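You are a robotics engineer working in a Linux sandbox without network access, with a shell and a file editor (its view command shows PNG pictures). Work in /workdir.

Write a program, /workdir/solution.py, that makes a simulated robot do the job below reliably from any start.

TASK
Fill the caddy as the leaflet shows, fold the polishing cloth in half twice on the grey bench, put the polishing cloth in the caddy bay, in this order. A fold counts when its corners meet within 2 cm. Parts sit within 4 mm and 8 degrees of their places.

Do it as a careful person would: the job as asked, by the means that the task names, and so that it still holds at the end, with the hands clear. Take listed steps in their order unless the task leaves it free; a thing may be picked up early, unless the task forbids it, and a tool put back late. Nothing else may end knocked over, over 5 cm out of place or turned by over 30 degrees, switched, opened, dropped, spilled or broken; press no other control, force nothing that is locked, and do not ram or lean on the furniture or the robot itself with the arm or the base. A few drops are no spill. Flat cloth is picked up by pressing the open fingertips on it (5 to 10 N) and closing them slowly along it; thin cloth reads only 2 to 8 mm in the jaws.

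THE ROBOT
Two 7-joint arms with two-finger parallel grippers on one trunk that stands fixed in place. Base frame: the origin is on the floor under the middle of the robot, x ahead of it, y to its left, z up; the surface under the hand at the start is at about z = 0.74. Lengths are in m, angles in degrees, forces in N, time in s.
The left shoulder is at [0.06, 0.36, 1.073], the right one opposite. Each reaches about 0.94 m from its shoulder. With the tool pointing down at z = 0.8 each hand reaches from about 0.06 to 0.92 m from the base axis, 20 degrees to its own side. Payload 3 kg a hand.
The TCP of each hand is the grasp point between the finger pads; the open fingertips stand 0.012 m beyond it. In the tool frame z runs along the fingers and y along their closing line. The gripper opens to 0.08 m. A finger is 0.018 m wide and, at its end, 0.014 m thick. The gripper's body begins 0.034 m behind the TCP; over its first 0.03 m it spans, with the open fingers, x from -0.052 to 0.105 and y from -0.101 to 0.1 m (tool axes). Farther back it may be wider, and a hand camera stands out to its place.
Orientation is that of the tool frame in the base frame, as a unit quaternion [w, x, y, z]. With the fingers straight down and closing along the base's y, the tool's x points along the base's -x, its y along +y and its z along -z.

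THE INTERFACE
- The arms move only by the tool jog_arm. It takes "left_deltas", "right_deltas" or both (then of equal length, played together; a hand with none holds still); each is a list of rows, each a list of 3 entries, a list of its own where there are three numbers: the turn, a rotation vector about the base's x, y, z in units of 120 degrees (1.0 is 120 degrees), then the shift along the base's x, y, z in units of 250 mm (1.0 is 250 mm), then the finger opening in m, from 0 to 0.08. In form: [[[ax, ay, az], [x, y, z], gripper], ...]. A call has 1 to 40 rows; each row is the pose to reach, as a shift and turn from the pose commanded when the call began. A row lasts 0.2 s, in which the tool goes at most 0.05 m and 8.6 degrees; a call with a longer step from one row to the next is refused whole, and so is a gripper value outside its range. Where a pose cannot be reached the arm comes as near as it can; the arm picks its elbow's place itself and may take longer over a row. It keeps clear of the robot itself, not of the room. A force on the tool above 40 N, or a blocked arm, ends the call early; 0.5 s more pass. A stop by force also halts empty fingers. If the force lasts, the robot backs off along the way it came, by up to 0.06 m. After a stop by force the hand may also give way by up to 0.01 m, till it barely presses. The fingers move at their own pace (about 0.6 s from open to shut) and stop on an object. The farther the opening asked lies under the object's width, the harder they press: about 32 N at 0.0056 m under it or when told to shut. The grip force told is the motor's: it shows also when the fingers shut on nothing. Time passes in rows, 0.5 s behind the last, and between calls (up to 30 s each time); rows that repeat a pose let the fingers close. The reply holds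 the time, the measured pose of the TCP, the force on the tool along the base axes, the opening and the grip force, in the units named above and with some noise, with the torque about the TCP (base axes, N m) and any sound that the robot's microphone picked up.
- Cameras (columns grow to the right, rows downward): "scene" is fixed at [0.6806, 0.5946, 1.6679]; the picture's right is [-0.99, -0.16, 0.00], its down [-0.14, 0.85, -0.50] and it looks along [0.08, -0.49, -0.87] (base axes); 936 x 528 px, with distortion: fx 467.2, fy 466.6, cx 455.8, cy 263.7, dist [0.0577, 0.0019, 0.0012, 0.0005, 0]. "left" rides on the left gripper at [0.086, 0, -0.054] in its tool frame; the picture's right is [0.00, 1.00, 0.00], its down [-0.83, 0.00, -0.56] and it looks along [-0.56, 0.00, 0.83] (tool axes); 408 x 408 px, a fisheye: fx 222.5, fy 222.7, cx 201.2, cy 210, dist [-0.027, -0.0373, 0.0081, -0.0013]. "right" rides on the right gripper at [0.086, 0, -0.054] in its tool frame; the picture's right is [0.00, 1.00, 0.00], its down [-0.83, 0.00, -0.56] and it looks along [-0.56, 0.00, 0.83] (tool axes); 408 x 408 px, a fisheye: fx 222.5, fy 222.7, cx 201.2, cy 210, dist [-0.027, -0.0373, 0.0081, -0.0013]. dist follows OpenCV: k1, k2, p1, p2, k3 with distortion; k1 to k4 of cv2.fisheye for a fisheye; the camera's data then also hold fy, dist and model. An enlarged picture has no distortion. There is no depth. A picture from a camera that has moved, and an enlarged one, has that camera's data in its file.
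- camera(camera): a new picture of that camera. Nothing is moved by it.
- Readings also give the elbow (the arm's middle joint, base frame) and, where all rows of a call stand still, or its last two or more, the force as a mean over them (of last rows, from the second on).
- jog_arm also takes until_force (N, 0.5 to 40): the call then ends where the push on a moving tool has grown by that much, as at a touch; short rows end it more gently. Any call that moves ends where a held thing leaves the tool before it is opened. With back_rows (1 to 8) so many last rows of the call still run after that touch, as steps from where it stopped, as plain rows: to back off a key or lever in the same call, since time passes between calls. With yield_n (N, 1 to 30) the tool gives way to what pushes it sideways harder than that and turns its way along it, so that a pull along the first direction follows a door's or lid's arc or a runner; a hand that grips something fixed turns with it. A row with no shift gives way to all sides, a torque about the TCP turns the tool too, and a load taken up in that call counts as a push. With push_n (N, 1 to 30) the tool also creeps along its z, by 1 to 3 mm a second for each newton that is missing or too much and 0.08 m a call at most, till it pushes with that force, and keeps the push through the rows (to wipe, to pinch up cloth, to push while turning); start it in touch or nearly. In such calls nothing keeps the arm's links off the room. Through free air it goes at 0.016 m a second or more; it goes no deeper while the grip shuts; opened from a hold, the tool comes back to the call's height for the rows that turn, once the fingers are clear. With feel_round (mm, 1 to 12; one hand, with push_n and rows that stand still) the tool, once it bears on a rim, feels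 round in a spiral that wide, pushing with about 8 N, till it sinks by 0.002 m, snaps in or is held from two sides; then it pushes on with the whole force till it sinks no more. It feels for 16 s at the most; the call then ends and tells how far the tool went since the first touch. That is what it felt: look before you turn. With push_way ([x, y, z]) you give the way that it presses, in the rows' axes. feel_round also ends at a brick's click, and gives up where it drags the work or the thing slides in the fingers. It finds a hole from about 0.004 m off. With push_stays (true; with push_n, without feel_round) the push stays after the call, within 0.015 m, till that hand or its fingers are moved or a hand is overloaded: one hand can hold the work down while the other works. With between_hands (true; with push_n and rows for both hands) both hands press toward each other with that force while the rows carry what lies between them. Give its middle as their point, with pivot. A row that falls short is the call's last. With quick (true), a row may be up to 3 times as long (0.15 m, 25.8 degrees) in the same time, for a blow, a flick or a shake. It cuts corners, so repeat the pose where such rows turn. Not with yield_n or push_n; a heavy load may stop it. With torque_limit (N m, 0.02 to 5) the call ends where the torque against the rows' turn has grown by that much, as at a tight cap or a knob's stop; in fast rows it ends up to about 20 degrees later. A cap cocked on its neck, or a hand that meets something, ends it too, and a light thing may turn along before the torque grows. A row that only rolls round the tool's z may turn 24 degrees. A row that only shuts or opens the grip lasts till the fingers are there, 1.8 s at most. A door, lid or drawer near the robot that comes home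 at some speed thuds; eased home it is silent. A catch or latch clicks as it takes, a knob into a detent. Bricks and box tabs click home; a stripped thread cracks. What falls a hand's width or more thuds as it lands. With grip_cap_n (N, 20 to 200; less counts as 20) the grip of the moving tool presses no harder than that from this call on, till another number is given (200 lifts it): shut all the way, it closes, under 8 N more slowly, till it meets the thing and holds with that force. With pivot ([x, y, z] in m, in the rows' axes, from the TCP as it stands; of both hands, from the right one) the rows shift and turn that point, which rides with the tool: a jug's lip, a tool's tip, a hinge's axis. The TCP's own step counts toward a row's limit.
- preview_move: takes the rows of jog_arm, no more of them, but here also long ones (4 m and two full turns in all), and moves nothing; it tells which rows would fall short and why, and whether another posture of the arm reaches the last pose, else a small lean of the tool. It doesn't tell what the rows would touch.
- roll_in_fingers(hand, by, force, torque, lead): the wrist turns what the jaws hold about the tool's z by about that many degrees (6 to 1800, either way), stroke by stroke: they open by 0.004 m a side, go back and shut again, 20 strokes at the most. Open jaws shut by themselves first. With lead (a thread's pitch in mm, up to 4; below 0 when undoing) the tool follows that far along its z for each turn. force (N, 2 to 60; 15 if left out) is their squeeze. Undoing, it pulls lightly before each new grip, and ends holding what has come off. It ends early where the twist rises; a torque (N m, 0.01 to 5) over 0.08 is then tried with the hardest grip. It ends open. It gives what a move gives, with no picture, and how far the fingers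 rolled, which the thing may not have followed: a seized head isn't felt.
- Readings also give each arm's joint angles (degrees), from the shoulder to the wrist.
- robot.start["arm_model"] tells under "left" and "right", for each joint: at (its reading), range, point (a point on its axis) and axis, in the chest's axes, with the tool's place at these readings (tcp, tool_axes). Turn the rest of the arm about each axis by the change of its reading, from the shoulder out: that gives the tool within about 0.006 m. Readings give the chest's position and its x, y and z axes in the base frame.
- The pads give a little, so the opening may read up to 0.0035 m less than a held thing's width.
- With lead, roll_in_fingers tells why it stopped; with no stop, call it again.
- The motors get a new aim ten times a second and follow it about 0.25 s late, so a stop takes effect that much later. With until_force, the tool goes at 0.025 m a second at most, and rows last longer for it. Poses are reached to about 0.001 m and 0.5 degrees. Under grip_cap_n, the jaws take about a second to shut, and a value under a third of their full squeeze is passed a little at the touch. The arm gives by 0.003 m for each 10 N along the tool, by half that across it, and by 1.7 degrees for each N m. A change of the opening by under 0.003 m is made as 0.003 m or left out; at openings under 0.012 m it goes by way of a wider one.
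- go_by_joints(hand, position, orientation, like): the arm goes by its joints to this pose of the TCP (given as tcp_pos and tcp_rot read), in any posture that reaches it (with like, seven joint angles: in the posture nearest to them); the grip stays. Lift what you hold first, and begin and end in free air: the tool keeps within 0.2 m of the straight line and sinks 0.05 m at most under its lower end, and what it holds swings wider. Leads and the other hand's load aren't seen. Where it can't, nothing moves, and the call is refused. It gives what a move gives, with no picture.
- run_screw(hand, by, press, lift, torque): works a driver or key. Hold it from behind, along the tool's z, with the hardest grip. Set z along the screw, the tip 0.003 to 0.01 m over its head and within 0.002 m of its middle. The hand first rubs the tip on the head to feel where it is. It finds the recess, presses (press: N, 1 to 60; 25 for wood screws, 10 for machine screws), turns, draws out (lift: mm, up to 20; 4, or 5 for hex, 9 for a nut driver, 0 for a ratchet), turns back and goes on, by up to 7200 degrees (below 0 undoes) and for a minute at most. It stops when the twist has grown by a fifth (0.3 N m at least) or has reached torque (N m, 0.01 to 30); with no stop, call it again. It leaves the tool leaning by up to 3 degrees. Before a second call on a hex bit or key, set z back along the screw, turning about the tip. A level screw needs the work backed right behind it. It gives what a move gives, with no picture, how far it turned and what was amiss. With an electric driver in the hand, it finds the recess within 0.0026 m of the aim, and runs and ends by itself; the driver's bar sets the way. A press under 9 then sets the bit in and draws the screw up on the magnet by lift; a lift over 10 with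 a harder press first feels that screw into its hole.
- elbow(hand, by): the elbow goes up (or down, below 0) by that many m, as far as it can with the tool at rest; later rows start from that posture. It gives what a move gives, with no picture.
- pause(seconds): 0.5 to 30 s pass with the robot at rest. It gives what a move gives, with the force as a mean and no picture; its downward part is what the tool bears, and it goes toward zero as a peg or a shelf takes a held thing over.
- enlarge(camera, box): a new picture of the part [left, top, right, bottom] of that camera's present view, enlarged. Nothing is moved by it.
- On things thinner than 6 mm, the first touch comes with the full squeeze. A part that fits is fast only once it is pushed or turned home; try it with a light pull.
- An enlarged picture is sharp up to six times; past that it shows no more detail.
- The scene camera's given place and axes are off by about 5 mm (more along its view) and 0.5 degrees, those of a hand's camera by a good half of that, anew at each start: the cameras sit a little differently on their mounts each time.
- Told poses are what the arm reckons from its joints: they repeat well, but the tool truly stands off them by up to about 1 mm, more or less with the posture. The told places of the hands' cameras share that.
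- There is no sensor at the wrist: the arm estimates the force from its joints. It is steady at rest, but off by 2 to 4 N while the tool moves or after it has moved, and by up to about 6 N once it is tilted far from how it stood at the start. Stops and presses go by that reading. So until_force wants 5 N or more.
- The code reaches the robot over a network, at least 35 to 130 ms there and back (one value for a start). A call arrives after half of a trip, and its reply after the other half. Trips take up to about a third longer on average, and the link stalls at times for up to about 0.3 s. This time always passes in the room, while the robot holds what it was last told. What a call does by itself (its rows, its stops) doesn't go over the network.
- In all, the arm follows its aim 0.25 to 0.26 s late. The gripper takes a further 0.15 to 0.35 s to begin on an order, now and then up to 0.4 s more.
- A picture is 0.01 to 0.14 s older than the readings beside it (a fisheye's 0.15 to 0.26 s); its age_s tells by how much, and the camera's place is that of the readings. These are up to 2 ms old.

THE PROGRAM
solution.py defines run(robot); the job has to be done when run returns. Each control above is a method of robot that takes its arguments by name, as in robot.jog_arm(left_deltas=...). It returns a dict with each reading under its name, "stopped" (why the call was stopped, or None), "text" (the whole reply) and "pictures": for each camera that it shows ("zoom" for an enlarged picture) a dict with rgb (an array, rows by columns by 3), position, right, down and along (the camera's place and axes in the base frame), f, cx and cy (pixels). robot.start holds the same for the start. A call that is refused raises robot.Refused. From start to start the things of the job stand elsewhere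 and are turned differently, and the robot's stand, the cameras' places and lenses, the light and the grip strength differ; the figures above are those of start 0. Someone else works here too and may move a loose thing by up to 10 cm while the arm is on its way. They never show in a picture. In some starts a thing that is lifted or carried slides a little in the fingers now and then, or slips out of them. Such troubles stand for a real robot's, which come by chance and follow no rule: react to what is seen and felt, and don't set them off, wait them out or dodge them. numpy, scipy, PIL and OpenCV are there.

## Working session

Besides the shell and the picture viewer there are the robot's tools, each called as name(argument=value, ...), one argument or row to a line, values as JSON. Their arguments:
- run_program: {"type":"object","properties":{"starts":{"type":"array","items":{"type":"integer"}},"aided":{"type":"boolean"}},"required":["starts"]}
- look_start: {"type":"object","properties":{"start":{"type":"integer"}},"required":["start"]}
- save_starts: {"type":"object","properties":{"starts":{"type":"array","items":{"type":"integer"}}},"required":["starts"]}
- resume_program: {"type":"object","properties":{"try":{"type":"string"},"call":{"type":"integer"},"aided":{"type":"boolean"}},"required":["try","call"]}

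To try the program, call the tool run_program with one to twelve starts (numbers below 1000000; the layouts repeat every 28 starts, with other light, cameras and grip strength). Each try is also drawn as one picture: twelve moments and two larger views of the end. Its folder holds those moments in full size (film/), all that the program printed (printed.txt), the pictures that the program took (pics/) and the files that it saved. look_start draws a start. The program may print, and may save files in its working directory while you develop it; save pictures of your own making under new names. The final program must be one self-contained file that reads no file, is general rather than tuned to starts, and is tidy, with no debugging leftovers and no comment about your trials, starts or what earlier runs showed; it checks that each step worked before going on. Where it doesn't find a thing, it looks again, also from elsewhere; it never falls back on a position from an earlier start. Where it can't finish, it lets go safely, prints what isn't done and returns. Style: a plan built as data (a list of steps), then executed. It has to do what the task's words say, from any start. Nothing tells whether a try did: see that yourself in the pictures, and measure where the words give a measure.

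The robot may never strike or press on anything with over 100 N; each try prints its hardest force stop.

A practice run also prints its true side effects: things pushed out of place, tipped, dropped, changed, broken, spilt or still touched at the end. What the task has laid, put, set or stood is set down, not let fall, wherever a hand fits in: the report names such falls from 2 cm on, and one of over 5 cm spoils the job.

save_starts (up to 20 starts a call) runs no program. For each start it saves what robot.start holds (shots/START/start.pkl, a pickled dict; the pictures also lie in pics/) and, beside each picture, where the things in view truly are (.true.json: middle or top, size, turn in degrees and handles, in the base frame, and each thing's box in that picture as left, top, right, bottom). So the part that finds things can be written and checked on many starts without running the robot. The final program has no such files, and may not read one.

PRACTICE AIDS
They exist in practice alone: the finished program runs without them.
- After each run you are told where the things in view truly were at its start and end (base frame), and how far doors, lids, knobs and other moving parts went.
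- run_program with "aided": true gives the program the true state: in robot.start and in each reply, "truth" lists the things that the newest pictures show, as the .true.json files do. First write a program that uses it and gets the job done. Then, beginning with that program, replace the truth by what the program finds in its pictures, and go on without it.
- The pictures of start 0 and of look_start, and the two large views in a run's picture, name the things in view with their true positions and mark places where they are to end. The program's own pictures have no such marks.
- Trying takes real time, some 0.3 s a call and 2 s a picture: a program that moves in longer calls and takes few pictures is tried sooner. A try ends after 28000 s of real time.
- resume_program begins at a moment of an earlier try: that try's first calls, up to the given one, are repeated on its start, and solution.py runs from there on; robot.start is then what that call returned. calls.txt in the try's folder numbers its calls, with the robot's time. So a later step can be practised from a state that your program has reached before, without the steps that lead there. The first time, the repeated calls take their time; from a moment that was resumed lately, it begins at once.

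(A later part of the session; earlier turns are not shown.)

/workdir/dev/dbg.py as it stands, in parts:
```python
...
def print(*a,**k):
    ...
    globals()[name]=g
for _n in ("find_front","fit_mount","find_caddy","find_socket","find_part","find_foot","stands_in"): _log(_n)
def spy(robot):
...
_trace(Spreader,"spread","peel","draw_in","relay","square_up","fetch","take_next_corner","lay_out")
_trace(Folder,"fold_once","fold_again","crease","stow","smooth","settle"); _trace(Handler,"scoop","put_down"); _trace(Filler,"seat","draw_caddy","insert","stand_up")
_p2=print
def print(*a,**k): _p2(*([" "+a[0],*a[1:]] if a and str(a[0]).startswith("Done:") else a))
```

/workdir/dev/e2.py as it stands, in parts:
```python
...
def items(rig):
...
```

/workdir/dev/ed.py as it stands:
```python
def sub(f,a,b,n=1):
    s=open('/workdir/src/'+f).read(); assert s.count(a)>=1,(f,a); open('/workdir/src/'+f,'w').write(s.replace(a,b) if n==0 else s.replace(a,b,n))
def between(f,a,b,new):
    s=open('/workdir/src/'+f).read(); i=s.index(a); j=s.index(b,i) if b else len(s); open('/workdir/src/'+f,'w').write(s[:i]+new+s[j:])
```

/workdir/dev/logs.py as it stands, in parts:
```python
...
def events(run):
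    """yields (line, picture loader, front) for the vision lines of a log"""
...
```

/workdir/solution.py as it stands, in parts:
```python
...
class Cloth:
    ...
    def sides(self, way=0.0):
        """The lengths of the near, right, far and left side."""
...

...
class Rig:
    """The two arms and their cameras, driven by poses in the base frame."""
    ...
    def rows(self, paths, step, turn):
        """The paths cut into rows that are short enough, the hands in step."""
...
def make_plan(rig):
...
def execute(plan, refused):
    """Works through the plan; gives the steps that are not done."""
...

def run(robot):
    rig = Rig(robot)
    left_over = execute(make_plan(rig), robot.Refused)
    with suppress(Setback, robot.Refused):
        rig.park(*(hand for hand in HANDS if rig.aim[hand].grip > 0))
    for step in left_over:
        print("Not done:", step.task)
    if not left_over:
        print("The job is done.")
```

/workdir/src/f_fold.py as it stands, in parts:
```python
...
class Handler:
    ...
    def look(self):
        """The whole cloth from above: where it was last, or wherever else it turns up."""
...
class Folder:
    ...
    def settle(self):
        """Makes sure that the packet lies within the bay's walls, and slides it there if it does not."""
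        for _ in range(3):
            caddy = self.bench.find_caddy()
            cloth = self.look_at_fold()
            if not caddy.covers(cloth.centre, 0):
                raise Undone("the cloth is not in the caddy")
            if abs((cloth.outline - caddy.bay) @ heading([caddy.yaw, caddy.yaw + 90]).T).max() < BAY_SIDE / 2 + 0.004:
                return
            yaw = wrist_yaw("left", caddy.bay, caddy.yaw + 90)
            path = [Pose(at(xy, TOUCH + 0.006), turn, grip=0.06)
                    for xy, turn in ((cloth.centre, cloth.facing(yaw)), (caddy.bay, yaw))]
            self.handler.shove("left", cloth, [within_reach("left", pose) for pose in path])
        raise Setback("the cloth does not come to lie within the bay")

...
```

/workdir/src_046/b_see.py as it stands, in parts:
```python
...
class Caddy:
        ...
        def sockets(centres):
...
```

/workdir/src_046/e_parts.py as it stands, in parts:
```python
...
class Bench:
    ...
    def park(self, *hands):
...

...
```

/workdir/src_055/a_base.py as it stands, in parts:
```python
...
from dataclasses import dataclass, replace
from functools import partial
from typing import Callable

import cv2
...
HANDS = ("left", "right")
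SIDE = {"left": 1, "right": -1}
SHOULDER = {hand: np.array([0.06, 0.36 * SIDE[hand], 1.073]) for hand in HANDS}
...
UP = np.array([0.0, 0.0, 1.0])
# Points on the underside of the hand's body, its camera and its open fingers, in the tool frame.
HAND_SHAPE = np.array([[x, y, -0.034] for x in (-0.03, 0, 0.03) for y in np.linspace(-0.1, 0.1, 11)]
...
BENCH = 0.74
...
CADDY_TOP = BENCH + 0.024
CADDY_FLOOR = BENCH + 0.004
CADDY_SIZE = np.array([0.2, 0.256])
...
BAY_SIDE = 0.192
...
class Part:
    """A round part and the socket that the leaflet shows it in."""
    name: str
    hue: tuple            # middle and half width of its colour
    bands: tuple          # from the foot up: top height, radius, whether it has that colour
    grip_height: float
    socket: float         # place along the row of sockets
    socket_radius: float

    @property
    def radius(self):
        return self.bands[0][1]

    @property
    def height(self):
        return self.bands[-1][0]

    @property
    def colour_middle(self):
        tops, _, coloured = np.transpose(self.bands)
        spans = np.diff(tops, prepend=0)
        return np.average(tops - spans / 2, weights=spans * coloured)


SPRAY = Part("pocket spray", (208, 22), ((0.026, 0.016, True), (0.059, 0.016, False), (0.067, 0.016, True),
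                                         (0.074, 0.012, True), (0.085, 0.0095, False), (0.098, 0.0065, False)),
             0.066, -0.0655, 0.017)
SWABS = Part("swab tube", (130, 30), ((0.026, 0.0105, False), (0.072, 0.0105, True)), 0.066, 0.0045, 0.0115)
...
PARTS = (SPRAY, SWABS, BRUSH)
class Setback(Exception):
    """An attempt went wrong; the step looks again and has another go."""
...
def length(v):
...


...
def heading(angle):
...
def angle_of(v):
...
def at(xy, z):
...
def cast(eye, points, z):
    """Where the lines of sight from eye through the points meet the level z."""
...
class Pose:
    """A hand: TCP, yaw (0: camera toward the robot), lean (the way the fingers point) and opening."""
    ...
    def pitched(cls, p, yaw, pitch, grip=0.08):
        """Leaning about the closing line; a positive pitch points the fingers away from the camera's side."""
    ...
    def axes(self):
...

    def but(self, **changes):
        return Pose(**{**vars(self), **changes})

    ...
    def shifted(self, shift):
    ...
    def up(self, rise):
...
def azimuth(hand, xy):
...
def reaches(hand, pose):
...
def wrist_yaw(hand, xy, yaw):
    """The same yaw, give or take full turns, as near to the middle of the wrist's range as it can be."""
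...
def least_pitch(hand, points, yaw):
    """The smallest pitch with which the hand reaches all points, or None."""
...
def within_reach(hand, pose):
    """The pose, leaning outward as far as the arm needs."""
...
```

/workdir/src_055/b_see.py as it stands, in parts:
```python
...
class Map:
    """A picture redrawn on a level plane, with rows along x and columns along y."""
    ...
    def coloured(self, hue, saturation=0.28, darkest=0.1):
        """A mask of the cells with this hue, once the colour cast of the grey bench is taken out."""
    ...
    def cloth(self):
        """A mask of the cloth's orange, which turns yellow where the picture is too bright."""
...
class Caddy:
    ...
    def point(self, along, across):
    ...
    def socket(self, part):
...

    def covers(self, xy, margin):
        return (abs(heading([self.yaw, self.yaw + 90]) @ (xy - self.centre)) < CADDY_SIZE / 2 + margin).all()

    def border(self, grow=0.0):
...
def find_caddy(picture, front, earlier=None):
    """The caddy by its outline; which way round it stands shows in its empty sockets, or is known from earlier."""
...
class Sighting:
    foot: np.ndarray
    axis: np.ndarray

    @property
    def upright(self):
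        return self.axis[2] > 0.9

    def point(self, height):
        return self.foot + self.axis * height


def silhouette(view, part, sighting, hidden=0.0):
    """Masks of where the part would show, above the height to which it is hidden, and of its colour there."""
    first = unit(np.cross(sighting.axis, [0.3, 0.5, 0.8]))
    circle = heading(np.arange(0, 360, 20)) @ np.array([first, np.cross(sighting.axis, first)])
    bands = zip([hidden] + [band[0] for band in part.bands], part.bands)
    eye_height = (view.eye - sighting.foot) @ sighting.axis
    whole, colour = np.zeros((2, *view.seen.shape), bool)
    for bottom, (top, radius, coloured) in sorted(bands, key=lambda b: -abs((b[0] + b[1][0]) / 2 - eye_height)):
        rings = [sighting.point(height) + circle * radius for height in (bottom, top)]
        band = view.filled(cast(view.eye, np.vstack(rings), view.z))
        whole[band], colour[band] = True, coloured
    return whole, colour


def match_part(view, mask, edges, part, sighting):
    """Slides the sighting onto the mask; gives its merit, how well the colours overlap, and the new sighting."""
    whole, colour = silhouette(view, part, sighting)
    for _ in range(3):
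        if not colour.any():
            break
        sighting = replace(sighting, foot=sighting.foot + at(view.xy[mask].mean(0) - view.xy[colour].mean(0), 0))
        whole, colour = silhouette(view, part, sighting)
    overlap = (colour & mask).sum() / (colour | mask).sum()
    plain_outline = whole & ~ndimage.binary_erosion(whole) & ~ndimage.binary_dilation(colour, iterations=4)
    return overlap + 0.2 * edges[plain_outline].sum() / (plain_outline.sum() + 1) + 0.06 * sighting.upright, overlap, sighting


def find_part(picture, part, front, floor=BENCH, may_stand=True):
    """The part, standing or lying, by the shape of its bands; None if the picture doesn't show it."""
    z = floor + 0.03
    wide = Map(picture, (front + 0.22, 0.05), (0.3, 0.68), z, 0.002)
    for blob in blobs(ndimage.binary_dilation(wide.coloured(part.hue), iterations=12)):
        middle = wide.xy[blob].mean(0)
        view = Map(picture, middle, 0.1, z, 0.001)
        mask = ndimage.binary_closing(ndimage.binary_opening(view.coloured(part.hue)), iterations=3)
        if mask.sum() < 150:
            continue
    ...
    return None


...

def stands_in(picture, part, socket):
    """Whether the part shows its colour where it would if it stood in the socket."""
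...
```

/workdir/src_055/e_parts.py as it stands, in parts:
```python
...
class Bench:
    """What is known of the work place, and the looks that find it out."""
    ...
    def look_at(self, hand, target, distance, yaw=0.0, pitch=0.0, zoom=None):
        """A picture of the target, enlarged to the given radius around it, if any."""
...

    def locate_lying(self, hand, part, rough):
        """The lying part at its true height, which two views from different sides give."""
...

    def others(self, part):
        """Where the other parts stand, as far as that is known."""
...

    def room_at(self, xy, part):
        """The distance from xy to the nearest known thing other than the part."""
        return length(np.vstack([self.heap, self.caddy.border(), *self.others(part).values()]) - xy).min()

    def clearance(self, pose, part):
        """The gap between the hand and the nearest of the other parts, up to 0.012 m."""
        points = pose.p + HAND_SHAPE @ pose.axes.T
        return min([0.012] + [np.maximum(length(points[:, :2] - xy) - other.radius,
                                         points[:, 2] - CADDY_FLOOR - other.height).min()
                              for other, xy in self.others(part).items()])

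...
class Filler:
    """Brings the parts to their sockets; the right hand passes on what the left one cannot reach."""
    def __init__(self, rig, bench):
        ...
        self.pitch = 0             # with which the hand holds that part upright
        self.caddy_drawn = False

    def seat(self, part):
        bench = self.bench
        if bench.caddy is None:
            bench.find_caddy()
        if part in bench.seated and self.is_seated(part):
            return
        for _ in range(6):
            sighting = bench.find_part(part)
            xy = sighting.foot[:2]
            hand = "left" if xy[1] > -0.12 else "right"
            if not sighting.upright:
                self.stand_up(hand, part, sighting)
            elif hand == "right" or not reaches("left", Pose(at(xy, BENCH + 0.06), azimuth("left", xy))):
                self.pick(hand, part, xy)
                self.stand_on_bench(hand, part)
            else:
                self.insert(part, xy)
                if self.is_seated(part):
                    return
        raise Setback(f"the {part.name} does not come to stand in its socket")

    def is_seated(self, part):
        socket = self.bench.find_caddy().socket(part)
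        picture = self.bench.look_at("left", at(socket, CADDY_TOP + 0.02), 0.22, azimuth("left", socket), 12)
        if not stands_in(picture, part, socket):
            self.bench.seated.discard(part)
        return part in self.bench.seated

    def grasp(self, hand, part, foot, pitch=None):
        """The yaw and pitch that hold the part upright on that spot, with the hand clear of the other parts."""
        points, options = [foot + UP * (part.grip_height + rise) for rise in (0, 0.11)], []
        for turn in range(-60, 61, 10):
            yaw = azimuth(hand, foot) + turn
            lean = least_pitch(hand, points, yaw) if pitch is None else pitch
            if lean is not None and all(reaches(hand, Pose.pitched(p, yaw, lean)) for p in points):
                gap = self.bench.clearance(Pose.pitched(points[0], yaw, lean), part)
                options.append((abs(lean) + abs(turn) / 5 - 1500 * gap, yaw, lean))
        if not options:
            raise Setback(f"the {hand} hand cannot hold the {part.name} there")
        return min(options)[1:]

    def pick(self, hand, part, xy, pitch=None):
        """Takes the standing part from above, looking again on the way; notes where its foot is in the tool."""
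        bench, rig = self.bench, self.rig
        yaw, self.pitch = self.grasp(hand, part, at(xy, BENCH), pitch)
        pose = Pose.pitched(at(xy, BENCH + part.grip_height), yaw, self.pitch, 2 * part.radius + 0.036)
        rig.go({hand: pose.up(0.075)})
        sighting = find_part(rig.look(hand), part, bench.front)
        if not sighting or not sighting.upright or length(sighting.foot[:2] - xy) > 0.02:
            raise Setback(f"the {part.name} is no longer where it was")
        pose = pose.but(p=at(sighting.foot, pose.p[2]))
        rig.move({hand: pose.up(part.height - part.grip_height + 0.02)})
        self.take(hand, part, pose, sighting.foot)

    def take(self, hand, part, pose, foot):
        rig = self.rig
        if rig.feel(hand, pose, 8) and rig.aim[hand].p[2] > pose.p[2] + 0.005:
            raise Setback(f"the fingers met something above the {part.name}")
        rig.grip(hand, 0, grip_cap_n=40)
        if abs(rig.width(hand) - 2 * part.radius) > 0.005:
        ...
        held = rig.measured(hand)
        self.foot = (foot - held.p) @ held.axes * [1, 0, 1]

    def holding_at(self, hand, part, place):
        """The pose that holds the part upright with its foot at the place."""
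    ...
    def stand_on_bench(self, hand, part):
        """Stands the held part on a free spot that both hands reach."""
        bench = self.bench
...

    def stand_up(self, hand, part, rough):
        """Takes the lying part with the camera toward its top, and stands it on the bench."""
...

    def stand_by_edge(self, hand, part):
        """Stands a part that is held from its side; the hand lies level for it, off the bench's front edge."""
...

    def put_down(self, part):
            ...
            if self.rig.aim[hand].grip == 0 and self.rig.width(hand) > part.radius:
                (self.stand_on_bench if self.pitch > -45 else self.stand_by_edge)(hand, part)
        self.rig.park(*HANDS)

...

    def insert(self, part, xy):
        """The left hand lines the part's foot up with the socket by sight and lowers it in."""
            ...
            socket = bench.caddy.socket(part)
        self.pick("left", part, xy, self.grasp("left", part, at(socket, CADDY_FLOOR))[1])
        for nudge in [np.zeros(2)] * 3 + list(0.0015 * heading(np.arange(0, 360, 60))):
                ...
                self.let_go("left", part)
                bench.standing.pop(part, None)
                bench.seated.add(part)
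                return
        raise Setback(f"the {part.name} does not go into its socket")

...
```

```bash
cd /workdir; cp -r src src_056; python3 - <<'E'
import sys; sys.path.insert(0,'dev')
from ed import *
A,B,E='a_base.py','b_see.py','e_parts.py'
between(A,"# Points on the underside","\nBENCH =",'''# Points on the underside of the hand's body and its camera, and on the end of a finger, in the tool frame.
HAND_BODY = np.array([[x, y, -0.034] for x in (-0.03, 0, 0.03) for y in np.linspace(-0.1, 0.1, 11)]
                     + [[x, y, -0.034] for x in (-0.052, 0.065, 0.085, 0.105) for y in (-0.022, 0, 0.022)])
FINGER_END = np.array([[x, y, 0.012] for x in np.linspace(-0.009, 0.009, 4) for y in np.linspace(0, 0.014, 4)])
''')
sub(A,'''    def but(self, **changes):''','''    @property
    def underside(self):
        """The points of the hand that are the first to meet what lies under it."""
        finger = FINGER_END + [0, self.grip / 2, 0]
        return self.p + np.vstack([HAND_BODY, finger, finger * [1, -1, 1]]) @ self.axes.T

    def but(self, **changes):''')
sub(B,'''    def covers(self, xy, margin):
        return (abs(heading([self.yaw, self.yaw + 90]) @ (xy - self.centre)) < CADDY_SIZE / 2 + margin).all()
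''','''    def outside(self, xy):
        """How far the points lie outside the outer rim; below zero within it."""
        return (abs((xy - self.centre) @ heading([self.yaw, self.yaw + 90]).T) - CADDY_SIZE / 2).max(-1)

    def outside_bay(self, xy):
        return abs((xy - self.bay) @ heading([self.yaw, self.yaw + 90]).T).max(-1) - BAY_SIDE / 2

    def gap(self, points):
        """How far the points are from the walls and the block with the sockets."""
        xy = points[..., :2]
        return np.max([self.outside(xy), -self.outside_bay(xy), points[..., 2] - CADDY_TOP], 0)
''')
sub(B,'''    axis: np.ndarray

''','''    axis: np.ndarray
    sunk: float = 0.0    # the height to which a socket hides it

''')
sub(B,'''def silhouette(view, part, sighting, hidden=0.0):
    """Masks of where the part would show, above the height to which it is hidden, and of its colour there."""''','''def silhouette(view, part, sighting):
    """Masks of where the part would show, and of its colour there."""''')
sub(B,"zip([hidden] + [band","zip([sighting.sunk] + [band")
between(B,"def stands_in(",None,'''def socket_miss(picture, part, socket):
    """How far the part's colour shows from where it would if the part stood in the socket."""
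    view = Map(picture, socket, 0.1, CADDY_TOP, 0.001)
    seated = Sighting(at(socket, CADDY_FLOOR), UP, CADDY_TOP - CADDY_FLOOR)
    mask = colour_mask(view, part)
    if mask.sum() < 150:
        return np.inf
    _, overlap, sighting = match_part(view, mask, np.zeros(mask.shape), part, seated)
    return length(sighting.foot - seated.foot) if overlap > 0.4 else np.inf


''')
sub(B,'''        mask = ndimage.binary_closing(ndimage.binary_opening(view.coloured(part.hue)), iterations=3)
''','''        mask = colour_mask(view, part)
''')
sub(B,'''def match_part(''','''def colour_mask(view, part):
    return ndimage.binary_closing(ndimage.binary_opening(view.coloured(part.hue)), iterations=3)


def match_part(''')
E
tail -c 300 src/b_see.py; head -3 src/c_cloth.py; grep -n "covers(" src/*.py
dev/mk.sh; cat > dev/s1.py <<'E'
import sys; sys.path.insert(0,'/workdir/dev')
from logs import *
import solution as S
mp=S.match_part; O=[]
def g(*a):
    r=mp(*a); O.append(r[1]); return r
S.match_part=g
for run in sorted(glob.glob('/workdir/runs/05[46]_start*')):
    cad=None; out=[]
    for l,get,front,f,nxt in events(run):
        m=re.search(r"find_caddy.*'centre': '(.*?)', 'yaw': '(.*?)'",l)
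        if m: cad=Caddy(np.array(eval(m[1])),float(m[2]))
        if 'stands_in' in l:
            p=next(p for p in PARTS if p.name in l); r=socket_miss(get(),p,cad.socket(p))
            out.append(f"{p.name[:5]} {1000*r:.1f} {O[-1]:.2f}")
    print(run[-3:],out)
E
cd /tmp; python3 /workdir/dev/s1.py
```

```text
at(socket, CADDY_FLOOR), UP, CADDY_TOP - CADDY_FLOOR)
    mask = colour_mask(view, part)
    if mask.sum() < 150:
        return np.inf
    _, overlap, sighting = match_part(view, mask, np.zeros(mask.shape), part, seated)
    return length(sighting.foot - seated.foot) if overlap > 0.4 else np.inf


# ---------------------------------------------------------------- the cloth

@dataclass(frozen=True)
src/f_fold.py:50:                   and not caddy.covers(pose.p[:2], 0.04)
src/f_fold.py:203:            if self.bench.caddy.covers(cloth.centre, 0.04):
src/f_fold.py:461:            if not caddy.covers(cloth.centre, 0):
112 ['pocke 2.1 0.75', 'swab  0.6 0.91', 'dusti 1.4 0.74']
113 ['pocke 0.6 0.80', 'swab  2.3 0.88', 'dusti 2.4 0.63']
117 ['pocke 2.1 0.75', 'swab  0.6 0.82', 'dusti 1.2 0.75']
119 ['pocke 2.7 0.72', 'swab  1.9 0.88', 'dusti 3.4 0.69']
120 ['pocke 1.3 0.80', 'swab  1.7 0.89', 'dusti 2.7 0.70']
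121 ['pocke 2.4 0.76', 'swab  1.2 0.94', 'dusti 2.5 0.75']
122 ['pocke 2.3 0.78', 'swab  1.5 0.93', 'dusti 2.6 0.71']
123 ['pocke 1.1 0.77', 'swab  1.7 0.85', 'dusti 2.7 0.74']
124 ['pocke 1.8 0.77', 'swab  1.1 0.91', 'dusti 3.3 0.67']
127 ['pocke 2.3 0.83', 'swab  1.8 0.93', 'dusti 2.4 0.71']
128 ['pocke 1.5 0.77', 'swab  1.1 0.93', 'dusti 2.3 0.71']
129 ['pocke 2.3 0.72', 'swab  2.1 0.91', 'dusti 1.5 0.77']
196 ['pocke 1.7 0.75', 'swab  0.5 0.92', 'dusti 1.6 0.73']
197 ['pocke 0.8 0.81', 'swab  1.6 0.86', 'dusti 2.0 0.66']
211 ['pocke 1.9 0.80', 'swab  2.5 0.94', 'dusti 3.3 0.73']
214 ['pocke 1.6 0.74', 'swab  0.8 0.92', 'dusti 2.2 0.73']
216 ['pocke 1.9 0.74', 'swab  0.7 0.87', 'dusti 1.4 0.70']
217 ['pocke 1.9 0.79', 'swab  0.8 0.90', 'dusti 1.1 0.74']
218 ['pocke 1.1 0.82', 'swab  2.0 0.92', 'dusti 2.4 0.70']
219 ['pocke 1.8 0.72']
220 ['pocke 2.0 0.69', 'swab  1.5 0.91', 'dusti 2.1 0.70']
221 ['pocke 0.8 0.77', 'swab  0.3 0.90', 'dusti 2.8 0.67']
222 ['pocke 2.5 0.76', 'swab  0.3 0.86', 'dusti 2.9 0.71']
223 ['pocke 2.8 0.68', 'swab  1.4 0.90', 'dusti 0.9 0.75']
```

```bash
cd /workdir; python3 - <<'E'
import sys; sys.path.insert(0,'dev')
from ed import *
A,B,E,F='a_base.py','b_see.py','e_parts.py','f_fold.py'
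sub(A,"from functools import partial\n","from functools import partial\nfrom itertools import product\n")
sub(F,"and not caddy.covers(pose.p[:2], 0.04)","and caddy.outside(pose.p[:2]) > 0.04")
sub(F,"if self.bench.caddy.covers(cloth.centre, 0.04):","if self.bench.caddy.outside(cloth.centre) < 0.04:")
sub(F,"if not caddy.covers(cloth.centre, 0):","if caddy.outside(cloth.centre) > 0:")
sub(F,"if abs((cloth.outline - caddy.bay) @ heading([caddy.yaw, caddy.yaw + 90]).T).max() < BAY_SIDE / 2 + 0.004:","if caddy.outside_bay(cloth.outline).max() < 0.004:")
between(E,"    def locate_lying(","    def others(",'''    def locate(self, hand, part, rough):
        """The part at its true height, which two views from different sides give."""
        views = []
        for turn in (-65, 25):
            target = rough.point(part.colour_middle)
            picture = self.look_at(hand, target, 0.23, azimuth(hand, target) + SIDE[hand] * turn)
            rough = find_part(picture, part, self.front, may_stand=rough.upright)
            if rough is None:
                raise Setback(f"the {part.name} is no longer where it was")
            views.append((picture.eye, rough.point(part.colour_middle)))
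        level = rough.point(part.colour_middle)[2]
        rise = min(np.arange(0, 0.05, 0.002), key=lambda z: length(cast(*views[0], level + z) - cast(*views[1], level + z)))
        return find_part(picture, part, self.front, BENCH + rise, rough.upright) or rough

''')
between(E,"    def room_at(","\n\n# ------",'''    def room_at(self, xy, part):
        """The distance from xy to the nearest known thing other than the part."""
        return min(self.caddy.outside(xy), length(np.vstack([self.heap, *self.others(part).values(), xy + 1]) - xy).min())

    def gap(self, points, part):
        """How far the points keep from the caddy and from the other parts, up to 0.012 m."""
        gaps = [np.maximum(length(points[..., :2] - xy) - other.radius, points[..., 2] - CADDY_FLOOR - other.height)
                for other, xy in self.others(part).items()]
        return min(0.012, np.min([self.caddy.gap(points), *gaps]))
''')
between(E,"        self.caddy_drawn = False\n","    def grasp(",'''        self.caddy_drawn = False
        self.begun = set()
        self.tried = []            # where the fingers have failed to take a lying part

    def seat(self, part):
        bench = self.bench
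        if bench.caddy is None:
            bench.find_caddy()
        if part in self.begun and self.is_seated(part):
            return
        self.begun.add(part)
        for _ in range(8):
            sighting = bench.find_part(part)
            hand = "left" if sighting.foot[1] > -0.12 else "right"
            if not sighting.upright or bench.caddy.outside(sighting.foot[:2]) < 0.02:
                sighting = bench.locate(hand, part, sighting)
            foot = sighting.foot
            if not sighting.upright:
                self.take_lying(hand, part, sighting)
            elif hand == "right" or not reaches("left", Pose(foot + 0.06 * UP, azimuth("left", foot))):
                self.pick(hand, part, foot)
                self.set_on_bench(hand, part)
            else:
                self.insert(part, foot)
                if self.is_seated(part):
                    return
        raise Setback(f"the {part.name} does not come to stand in its socket")

    def is_seated(self, part):
        """Whether the part shows in its socket; one that was not felt to go in has to show there from two sides."""
        bench = self.bench
        socket = bench.find_caddy().socket(part)
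        turns, limit = ((0,), 0.008) if part in bench.seated else ((0, -50), 0.0045)
        pictures = (bench.look_at("left", at(socket, CADDY_TOP + 0.02), 0.22, azimuth("left", socket) + turn, 12)
                    for turn in turns)
        bench.seated.discard(part)
        if all(socket_miss(picture, part, socket) < limit for picture in pictures):
            bench.seated.add(part)
            bench.standing.pop(part, None)
        return part in bench.seated

''')
between(E,"    def grasp(","    def take(",'''    def grasp(self, hand, part, foot, pitch=None):
        """The yaw and pitch that hold the part upright on that spot, with the hand clear of the other parts."""
        points, options = [foot + UP * (part.grip_height + rise) for rise in (0, 0.11)], []
        for turn in range(-180, 101, 10):
            yaw = azimuth(hand, foot) + SIDE[hand] * turn
            lean = least_pitch(hand, points, yaw) if pitch is None else pitch
            if lean is not None and all(reaches(hand, Pose.pitched(p, yaw, lean)) for p in points):
                gap = self.bench.gap(Pose.pitched(points[0], yaw, lean).underside, part)
                options.append((abs(lean) + abs(turn) / 5 + 10 * (abs(turn) > 60) - 1500 * gap, yaw, lean))
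        if not options:
            raise Setback(f"the {hand} hand cannot hold the {part.name} there")
        return min(options)[1:]

    def pick(self, hand, part, foot, pitch=None):
        """Takes the standing part from above, looking again on the way."""
        bench, rig = self.bench, self.rig
        yaw, self.pitch = self.grasp(hand, part, foot, pitch)
        pose = Pose.pitched(foot + UP * part.grip_height, yaw, self.pitch, 2 * part.radius + 0.036)
        rig.go({hand: pose.up(0.075)})
        sighting = find_part(rig.look(hand), part, bench.front, foot[2])
        if not sighting or not sighting.upright or length(sighting.foot - foot) > 0.02:
            raise Setback(f"the {part.name} is no longer where it was")
        pose = pose.shifted(sighting.foot - foot)
        rig.move({hand: pose.up(part.height - part.grip_height + 0.02)})
        self.take(hand, part, pose, sighting.foot)

''')
sub(E,'''    def take(self, hand, part, pose, foot):
        rig = self.rig
''','''    def take(self, hand, part, pose, foot):
        """Lowers the hand to the pose and grips; notes where the foot is in the tool."""
        rig = self.rig
        self.tried.append(pose.p)
''')
sub(E,'''* [1, 0, 1]
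''','''* [1, 0, 1]
        self.tried = []
''')
sub(E,"# where the fingers have failed to take a lying part","# where the fingers have failed to take a part")
sub(E,"stand_on_bench","set_on_bench",0)
sub(E,'"""Stands the held part on a free spot that both hands reach."""','"""Sets the held part down as it was taken, on a free spot that both hands reach."""')
between(E,"    def stand_up(","    def stand_by_edge(",'''    def failures_at(self, pose):
        return sum(length(pose.p - p) < 0.007 for p in self.tried)

    def take_lying(self, hand, part, sighting):
        """Stands the lying part up, with the camera toward its top; from a cramped place it is only moved clear."""
        bench = self.bench
        spot = sighting.point(0.045) + UP * max(0, 0.014 - part.radius)
        outward = azimuth(hand, spot)
        twist = SIDE[hand] * (wrist_yaw(hand, spot, angle_of(-sighting.axis)) - outward)
        pose = within_reach(hand, Pose(spot, outward + SIDE[hand] * np.clip(twist, -199, 109), grip=2 * part.radius + 0.024))
        room = min(bench.room_at(sighting.point(along)[:2], part) for along in (0, part.height / 2, part.height))
        if (room < 0.02 or bench.gap(pose.underside, part) < 0.005 or pose.underside[:, 2].min() < BENCH - 0.002
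                or self.failures_at(pose)):
            return self.move_clear(hand, part, sighting)
        self.rig.go({hand: pose.up(0.035)})
        self.take(hand, part, pose, sighting.foot)
        self.pitch = pose.lean @ heading(pose.yaw) - 90
        self.stand_by_edge(hand, part)

    def move_clear(self, hand, part, sighting):
        """Takes the lying part wherever the fingers have room, and lays it on a free spot."""
        options = []
        for along, flip, skew, pitch in product(np.arange(0.012, 0.063, 0.01), (0, 180), range(-40, 41, 20), (-40, -20, 0, 15)):
            spot, foot = (sighting.point(along) + UP * rise for rise in (0.005, -part.radius))
            yaw = wrist_yaw(hand, spot, angle_of(sighting.axis) + flip + skew)
            pose = within_reach(hand, Pose.pitched(spot, yaw, pitch, 2 * part.radius + 0.014 + abs(skew) / 1500))
            rise = max(0, foot[2] + 0.002 - pose.underside[:, 2].min())
            gap = self.bench.gap(pose.up(rise).underside, part)
            if reaches(hand, pose) and rise < 0.005 and gap > 0.002:
                cost = (abs(skew) + length(pose.lean)) / 10 + 100 * abs(along - part.colour_middle) - 2000 * min(gap, 0.006)
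                options.append((cost + 10 * self.failures_at(pose), pose.up(rise), foot))
        if not options or len(self.tried) % 4 == 3:
            return self.roll_out(hand, part, sighting)
        _, pose, foot = min(options, key=lambda option: option[0])
        self.rig.go({hand: pose.up(0.035)})
        self.take(hand, part, pose, foot)
        self.pitch = pose.lean @ heading(pose.yaw)
        self.set_on_bench(hand, part)

    def roll_out(self, hand, part, sighting):
        """Presses the shut fingers on a part that lies along a wall, and rolls it away from there."""
        rig, bench = self.rig, self.bench
        middle, across = sighting.point(0.035), np.cross(UP, sighting.axis)
        away = max(across, -across, key=lambda way: bench.gap(middle + np.outer(np.arange(0.008, 0.03, 0.002), way), part)
                   - 0.001 * length(middle + way - SHOULDER[hand]))
        self.tried = []
        for lead, turn in product(np.arange(-0.008, 0.012, 0.001), (0, 180, 90, 270)):
            pose = within_reach(hand, Pose(middle + lead * away + UP * (part.radius + 0.01),
                                           wrist_yaw(hand, middle, angle_of(sighting.axis) + turn), grip=0.002))
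            overlap = ((middle - pose.underside[len(HAND_BODY):]) @ away).max()
            if reaches(hand, pose) and overlap > 0.003 and bench.gap(pose.underside, part) > 0.002:
                rig.go({hand: pose.up(0.02)})
                rig.feel(hand, pose.up(-0.006), 5)
                rolled = rig.aim[hand].shifted(2 * (overlap - 0.001) * away)
                return rig.move({hand: [rolled, rolled.up(0.01)]}, step=0.003)
        raise Setback(f"the fingers have no room at the {part.name}")

''')
sub(E,"if self.pitch > -45 else","if self.pitch > -55 else")
sub(E,'def insert(self, part, xy):','def insert(self, part, foot):')
sub(E,'self.pick("left", part, xy, self.grasp','self.pick("left", part, foot, self.grasp')
sub(E,'''                bench.standing.pop(part, None)
                bench.seated.add(part)
                return
        raise''','''                bench.seated.add(part)
                return
        raise''')
E
sed -i 's/"stands_in"/"socket_miss"/; s/"insert","stand_up"/"insert","take_lying","move_clear","roll_out"/' dev/dbg.py
cat > dev/t9.py <<'E'
import random as _rnd
class Dropper:
    """opens the fingers at a random moment of a carry, as a slip would"""
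    def __init__(s,r,seed): s._r=r; s.start=r.start; s.Refused=r.Refused; s.left=0; s.fuse=None; s.R=_rnd.Random(seed); s.last=r.start
    def __getattr__(s,n): return getattr(s._r,n)
    def jog_arm(s,**k):
        hs=[h for h in HANDS if h+"_deltas" in k]; h=hs[0]; rows=k[h+"_deltas"]
        holding=len(hs)==1 and rows[0][2]==0 and s.last[h+"_grip_width"]>0.012 and len(k)==1
        if not holding or s.left<=0:
            if not holding and s.last[h+"_grip_width"]>0.04 or rows[0][2]>0: s.fuse=None
            s.last=s._r.jog_arm(**k); return s.last
        if s.fuse is None: s.fuse=s.R.randrange(0,22) if h=="left" else s.R.randrange(0,50)
        if s.fuse>=len(rows):
            s.fuse-=len(rows); s.last=s._r.jog_arm(**k); return s.last
        i=s.fuse; s.fuse=None; s.left-=1
        new=[list(r) for r in rows[:i]]+[[r[0],r[1],0.05] for r in (rows[i:]+rows[-1:]*3)[:4]]
        s._r.jog_arm(**{h+"_deltas":new[:40]})
        s.last=dict(s._r.jog_arm(**{h+"_deltas":[[[0,0,0],[0,0,0],0]]})); s.last["stopped"]="DROPPED the held thing left the tool"; return s.last
def run(robot):
    seed=int(robot.start["pictures"]["left"]["f"]*1000)
    D=Dropper(spy(robot),seed); rig=Rig(D); plan=make_plan(rig); execute(plan[:1],robot.Refused)
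    for step in plan[1:4]:
        D.left=3; left=execute([step],robot.Refused)
        if left: print("FAILED",step.task)
    rig.park(*HANDS); robot.camera(camera="scene"); print("calls",SPY.n)
E
python3 - <<'E'
s=open('/workdir/dev/t9.py').read()
s=s.replace('def run(robot):','''_p3=print
def print(*a,**k): _p3(*([" "+a[0],*a[1:]] if a and "DROPPED" in str(a[0]) else a))
def run(robot):''')
open('/workdir/dev/t9.py','w').write(s)
E
dev/mk.sh dev/dbg.py dev/t9.py; python3 -m pyflakes solution.py 2>/dev/null | head; cat > dev/s2.py <<'E'
import sys,time; sys.path.insert(0,'/workdir')
from solution import *
from builtins import print
import solution as S
class R:
    def go(s,p,**k): print(' go',{h:(q.p.round(3),round(q.yaw),q.lean.round(),round(q.grip,3)) for h,q in p.items()}); s.aim=dict(p)
    def feel(s,h,p,f): s.aim={h:p}
    def move(s,p,**k): print(' move',[q.p.round(3) for q in p['left']])
S.print=lambda *a,**k:None; S.save_state=lambda:None
class Sp: n=0;base=0;t0=0
S.SPY=Sp
r=R(); b=Bench(r); b.front=0.481; b.caddy=Caddy(np.array([0.688,0.395]),-90.); b.seated={SPRAY}; f=Filler(r,b)
f.take=lambda *a:None; f.set_on_bench=lambda *a:print(' set'); f.stand_by_edge=lambda *a:print(' stand')
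for foot,ang,z in (((0.7095,0.2845),-18,0),((0.70,0.2845),0,0),((0.70,0.276),0,0),((0.70,0.268),0,0),((0.62,0.4),0,0.004),((0.785,0.36),90,0.024),((0.6,0.1),30,0),((0.9,0.2),90,0),((0.9,0.2),0,0)):
    t=time.time(); print(foot,ang)
    try: f.take_lying('left',SWABS,Sighting(at(foot,BENCH+z+0.0105),at(heading(ang),0)))
    except Setback as e: print(' ',e)
    print('  %.1fs'%(time.time()-t))
t=time.time(); print(f.grasp('left',SWABS,at(b.caddy.socket(SWABS),CADDY_FLOOR)),time.time()-t)
E
cd /tmp; python3 /workdir/dev/s2.py
```

```text
(0.7095, 0.2845) -18
 go {'left': (array([0.721, 0.281, 0.79 ]), 2, array([0., 0.]), 0.048)}
 set
  0.2s
(0.7, 0.2845) 0
 go {'left': (array([0.742, 0.284, 0.791]), 20, array([14.,  5.]), 0.048)}
 set
  0.1s
(0.7, 0.276) 0
 go {'left': (array([0.735, 0.283, 0.791]), 90, array([0., 0.]), 0.002)}
 move [array([0.735, 0.253, 0.765]), array([0.735, 0.253, 0.775])]
  0.1s
(0.7, 0.268) 0
 go {'left': (array([0.735, 0.276, 0.791]), 0, array([0., 0.]), 0.002)}
 move [array([0.735, 0.232, 0.765]), array([0.735, 0.232, 0.775])]
  0.2s
(0.62, 0.4) 0
 go {'left': (array([0.672, 0.4  , 0.794]), 0, array([0., 0.]), 0.035)}
 set
  0.2s
(0.785, 0.36) 90
 go {'left': (array([0.785, 0.382, 0.814]), 90, array([0., 0.]), 0.035)}
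 set
  0.2s
(0.6, 0.1) 30
 go {'left': (array([0.639, 0.122, 0.789]), -150, array([0., 0.]), 0.045)}
 stand
  0.0s
(0.9, 0.2) 90
 go {'left': (array([0.908, 0.235, 0.791]), 90, array([30., -4.]), 0.002)}
 move [array([0.856, 0.235, 0.765]), array([0.856, 0.235, 0.775])]
  0.4s
(0.9, 0.2) 0
 go {'left': (array([0.945, 0.2  , 0.789]), -180, array([0., 0.]), 0.045)}
 stand
  0.0s
(np.float64(-47.59436049488903), 0) 0.020264148712158203
```

```bash
cd /workdir; python3 - <<'E'
import sys; sys.path.insert(0,'dev')
from ed import *
E='e_parts.py'
sub(E,"            gap = self.bench.gap(pose.up(rise).underside, part)\n","            gap = min(self.bench.gap(pose.up(rise).but(grip=opening).underside, part) for opening in (pose.grip, 2 * part.radius))\n")
sub(E,"                or self.failures_at(pose)):","                or self.failures_at(pose) or not reaches(hand, pose)):")
E
dev/mk.sh dev/dbg.py dev/t9.py; cd /tmp; python3 /workdir/dev/s2.py | head -16
```

```text
(0.7095, 0.2845) -18
 go {'left': (array([0.745, 0.279, 0.791]), 72, array([0., 0.]), 0.002)}
 move [array([0.736, 0.253, 0.765]), array([0.736, 0.253, 0.775])]
  0.2s
(0.7, 0.2845) 0
 go {'left': (array([0.735, 0.284, 0.791]), 90, array([0., 0.]), 0.002)}
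 move [array([0.735, 0.269, 0.765]), array([0.735, 0.269, 0.775])]
  0.2s
(0.7, 0.276) 0
 go {'left': (array([0.735, 0.283, 0.791]), 90, array([0., 0.]), 0.002)}
 move [array([0.735, 0.253, 0.765]), array([0.735, 0.253, 0.775])]
  0.1s
(0.7, 0.268) 0
 go {'left': (array([0.735, 0.276, 0.791]), 0, array([0., 0.]), 0.002)}
 move [array([0.735, 0.232, 0.765]), array([0.735, 0.232, 0.775])]
  0.1s
```

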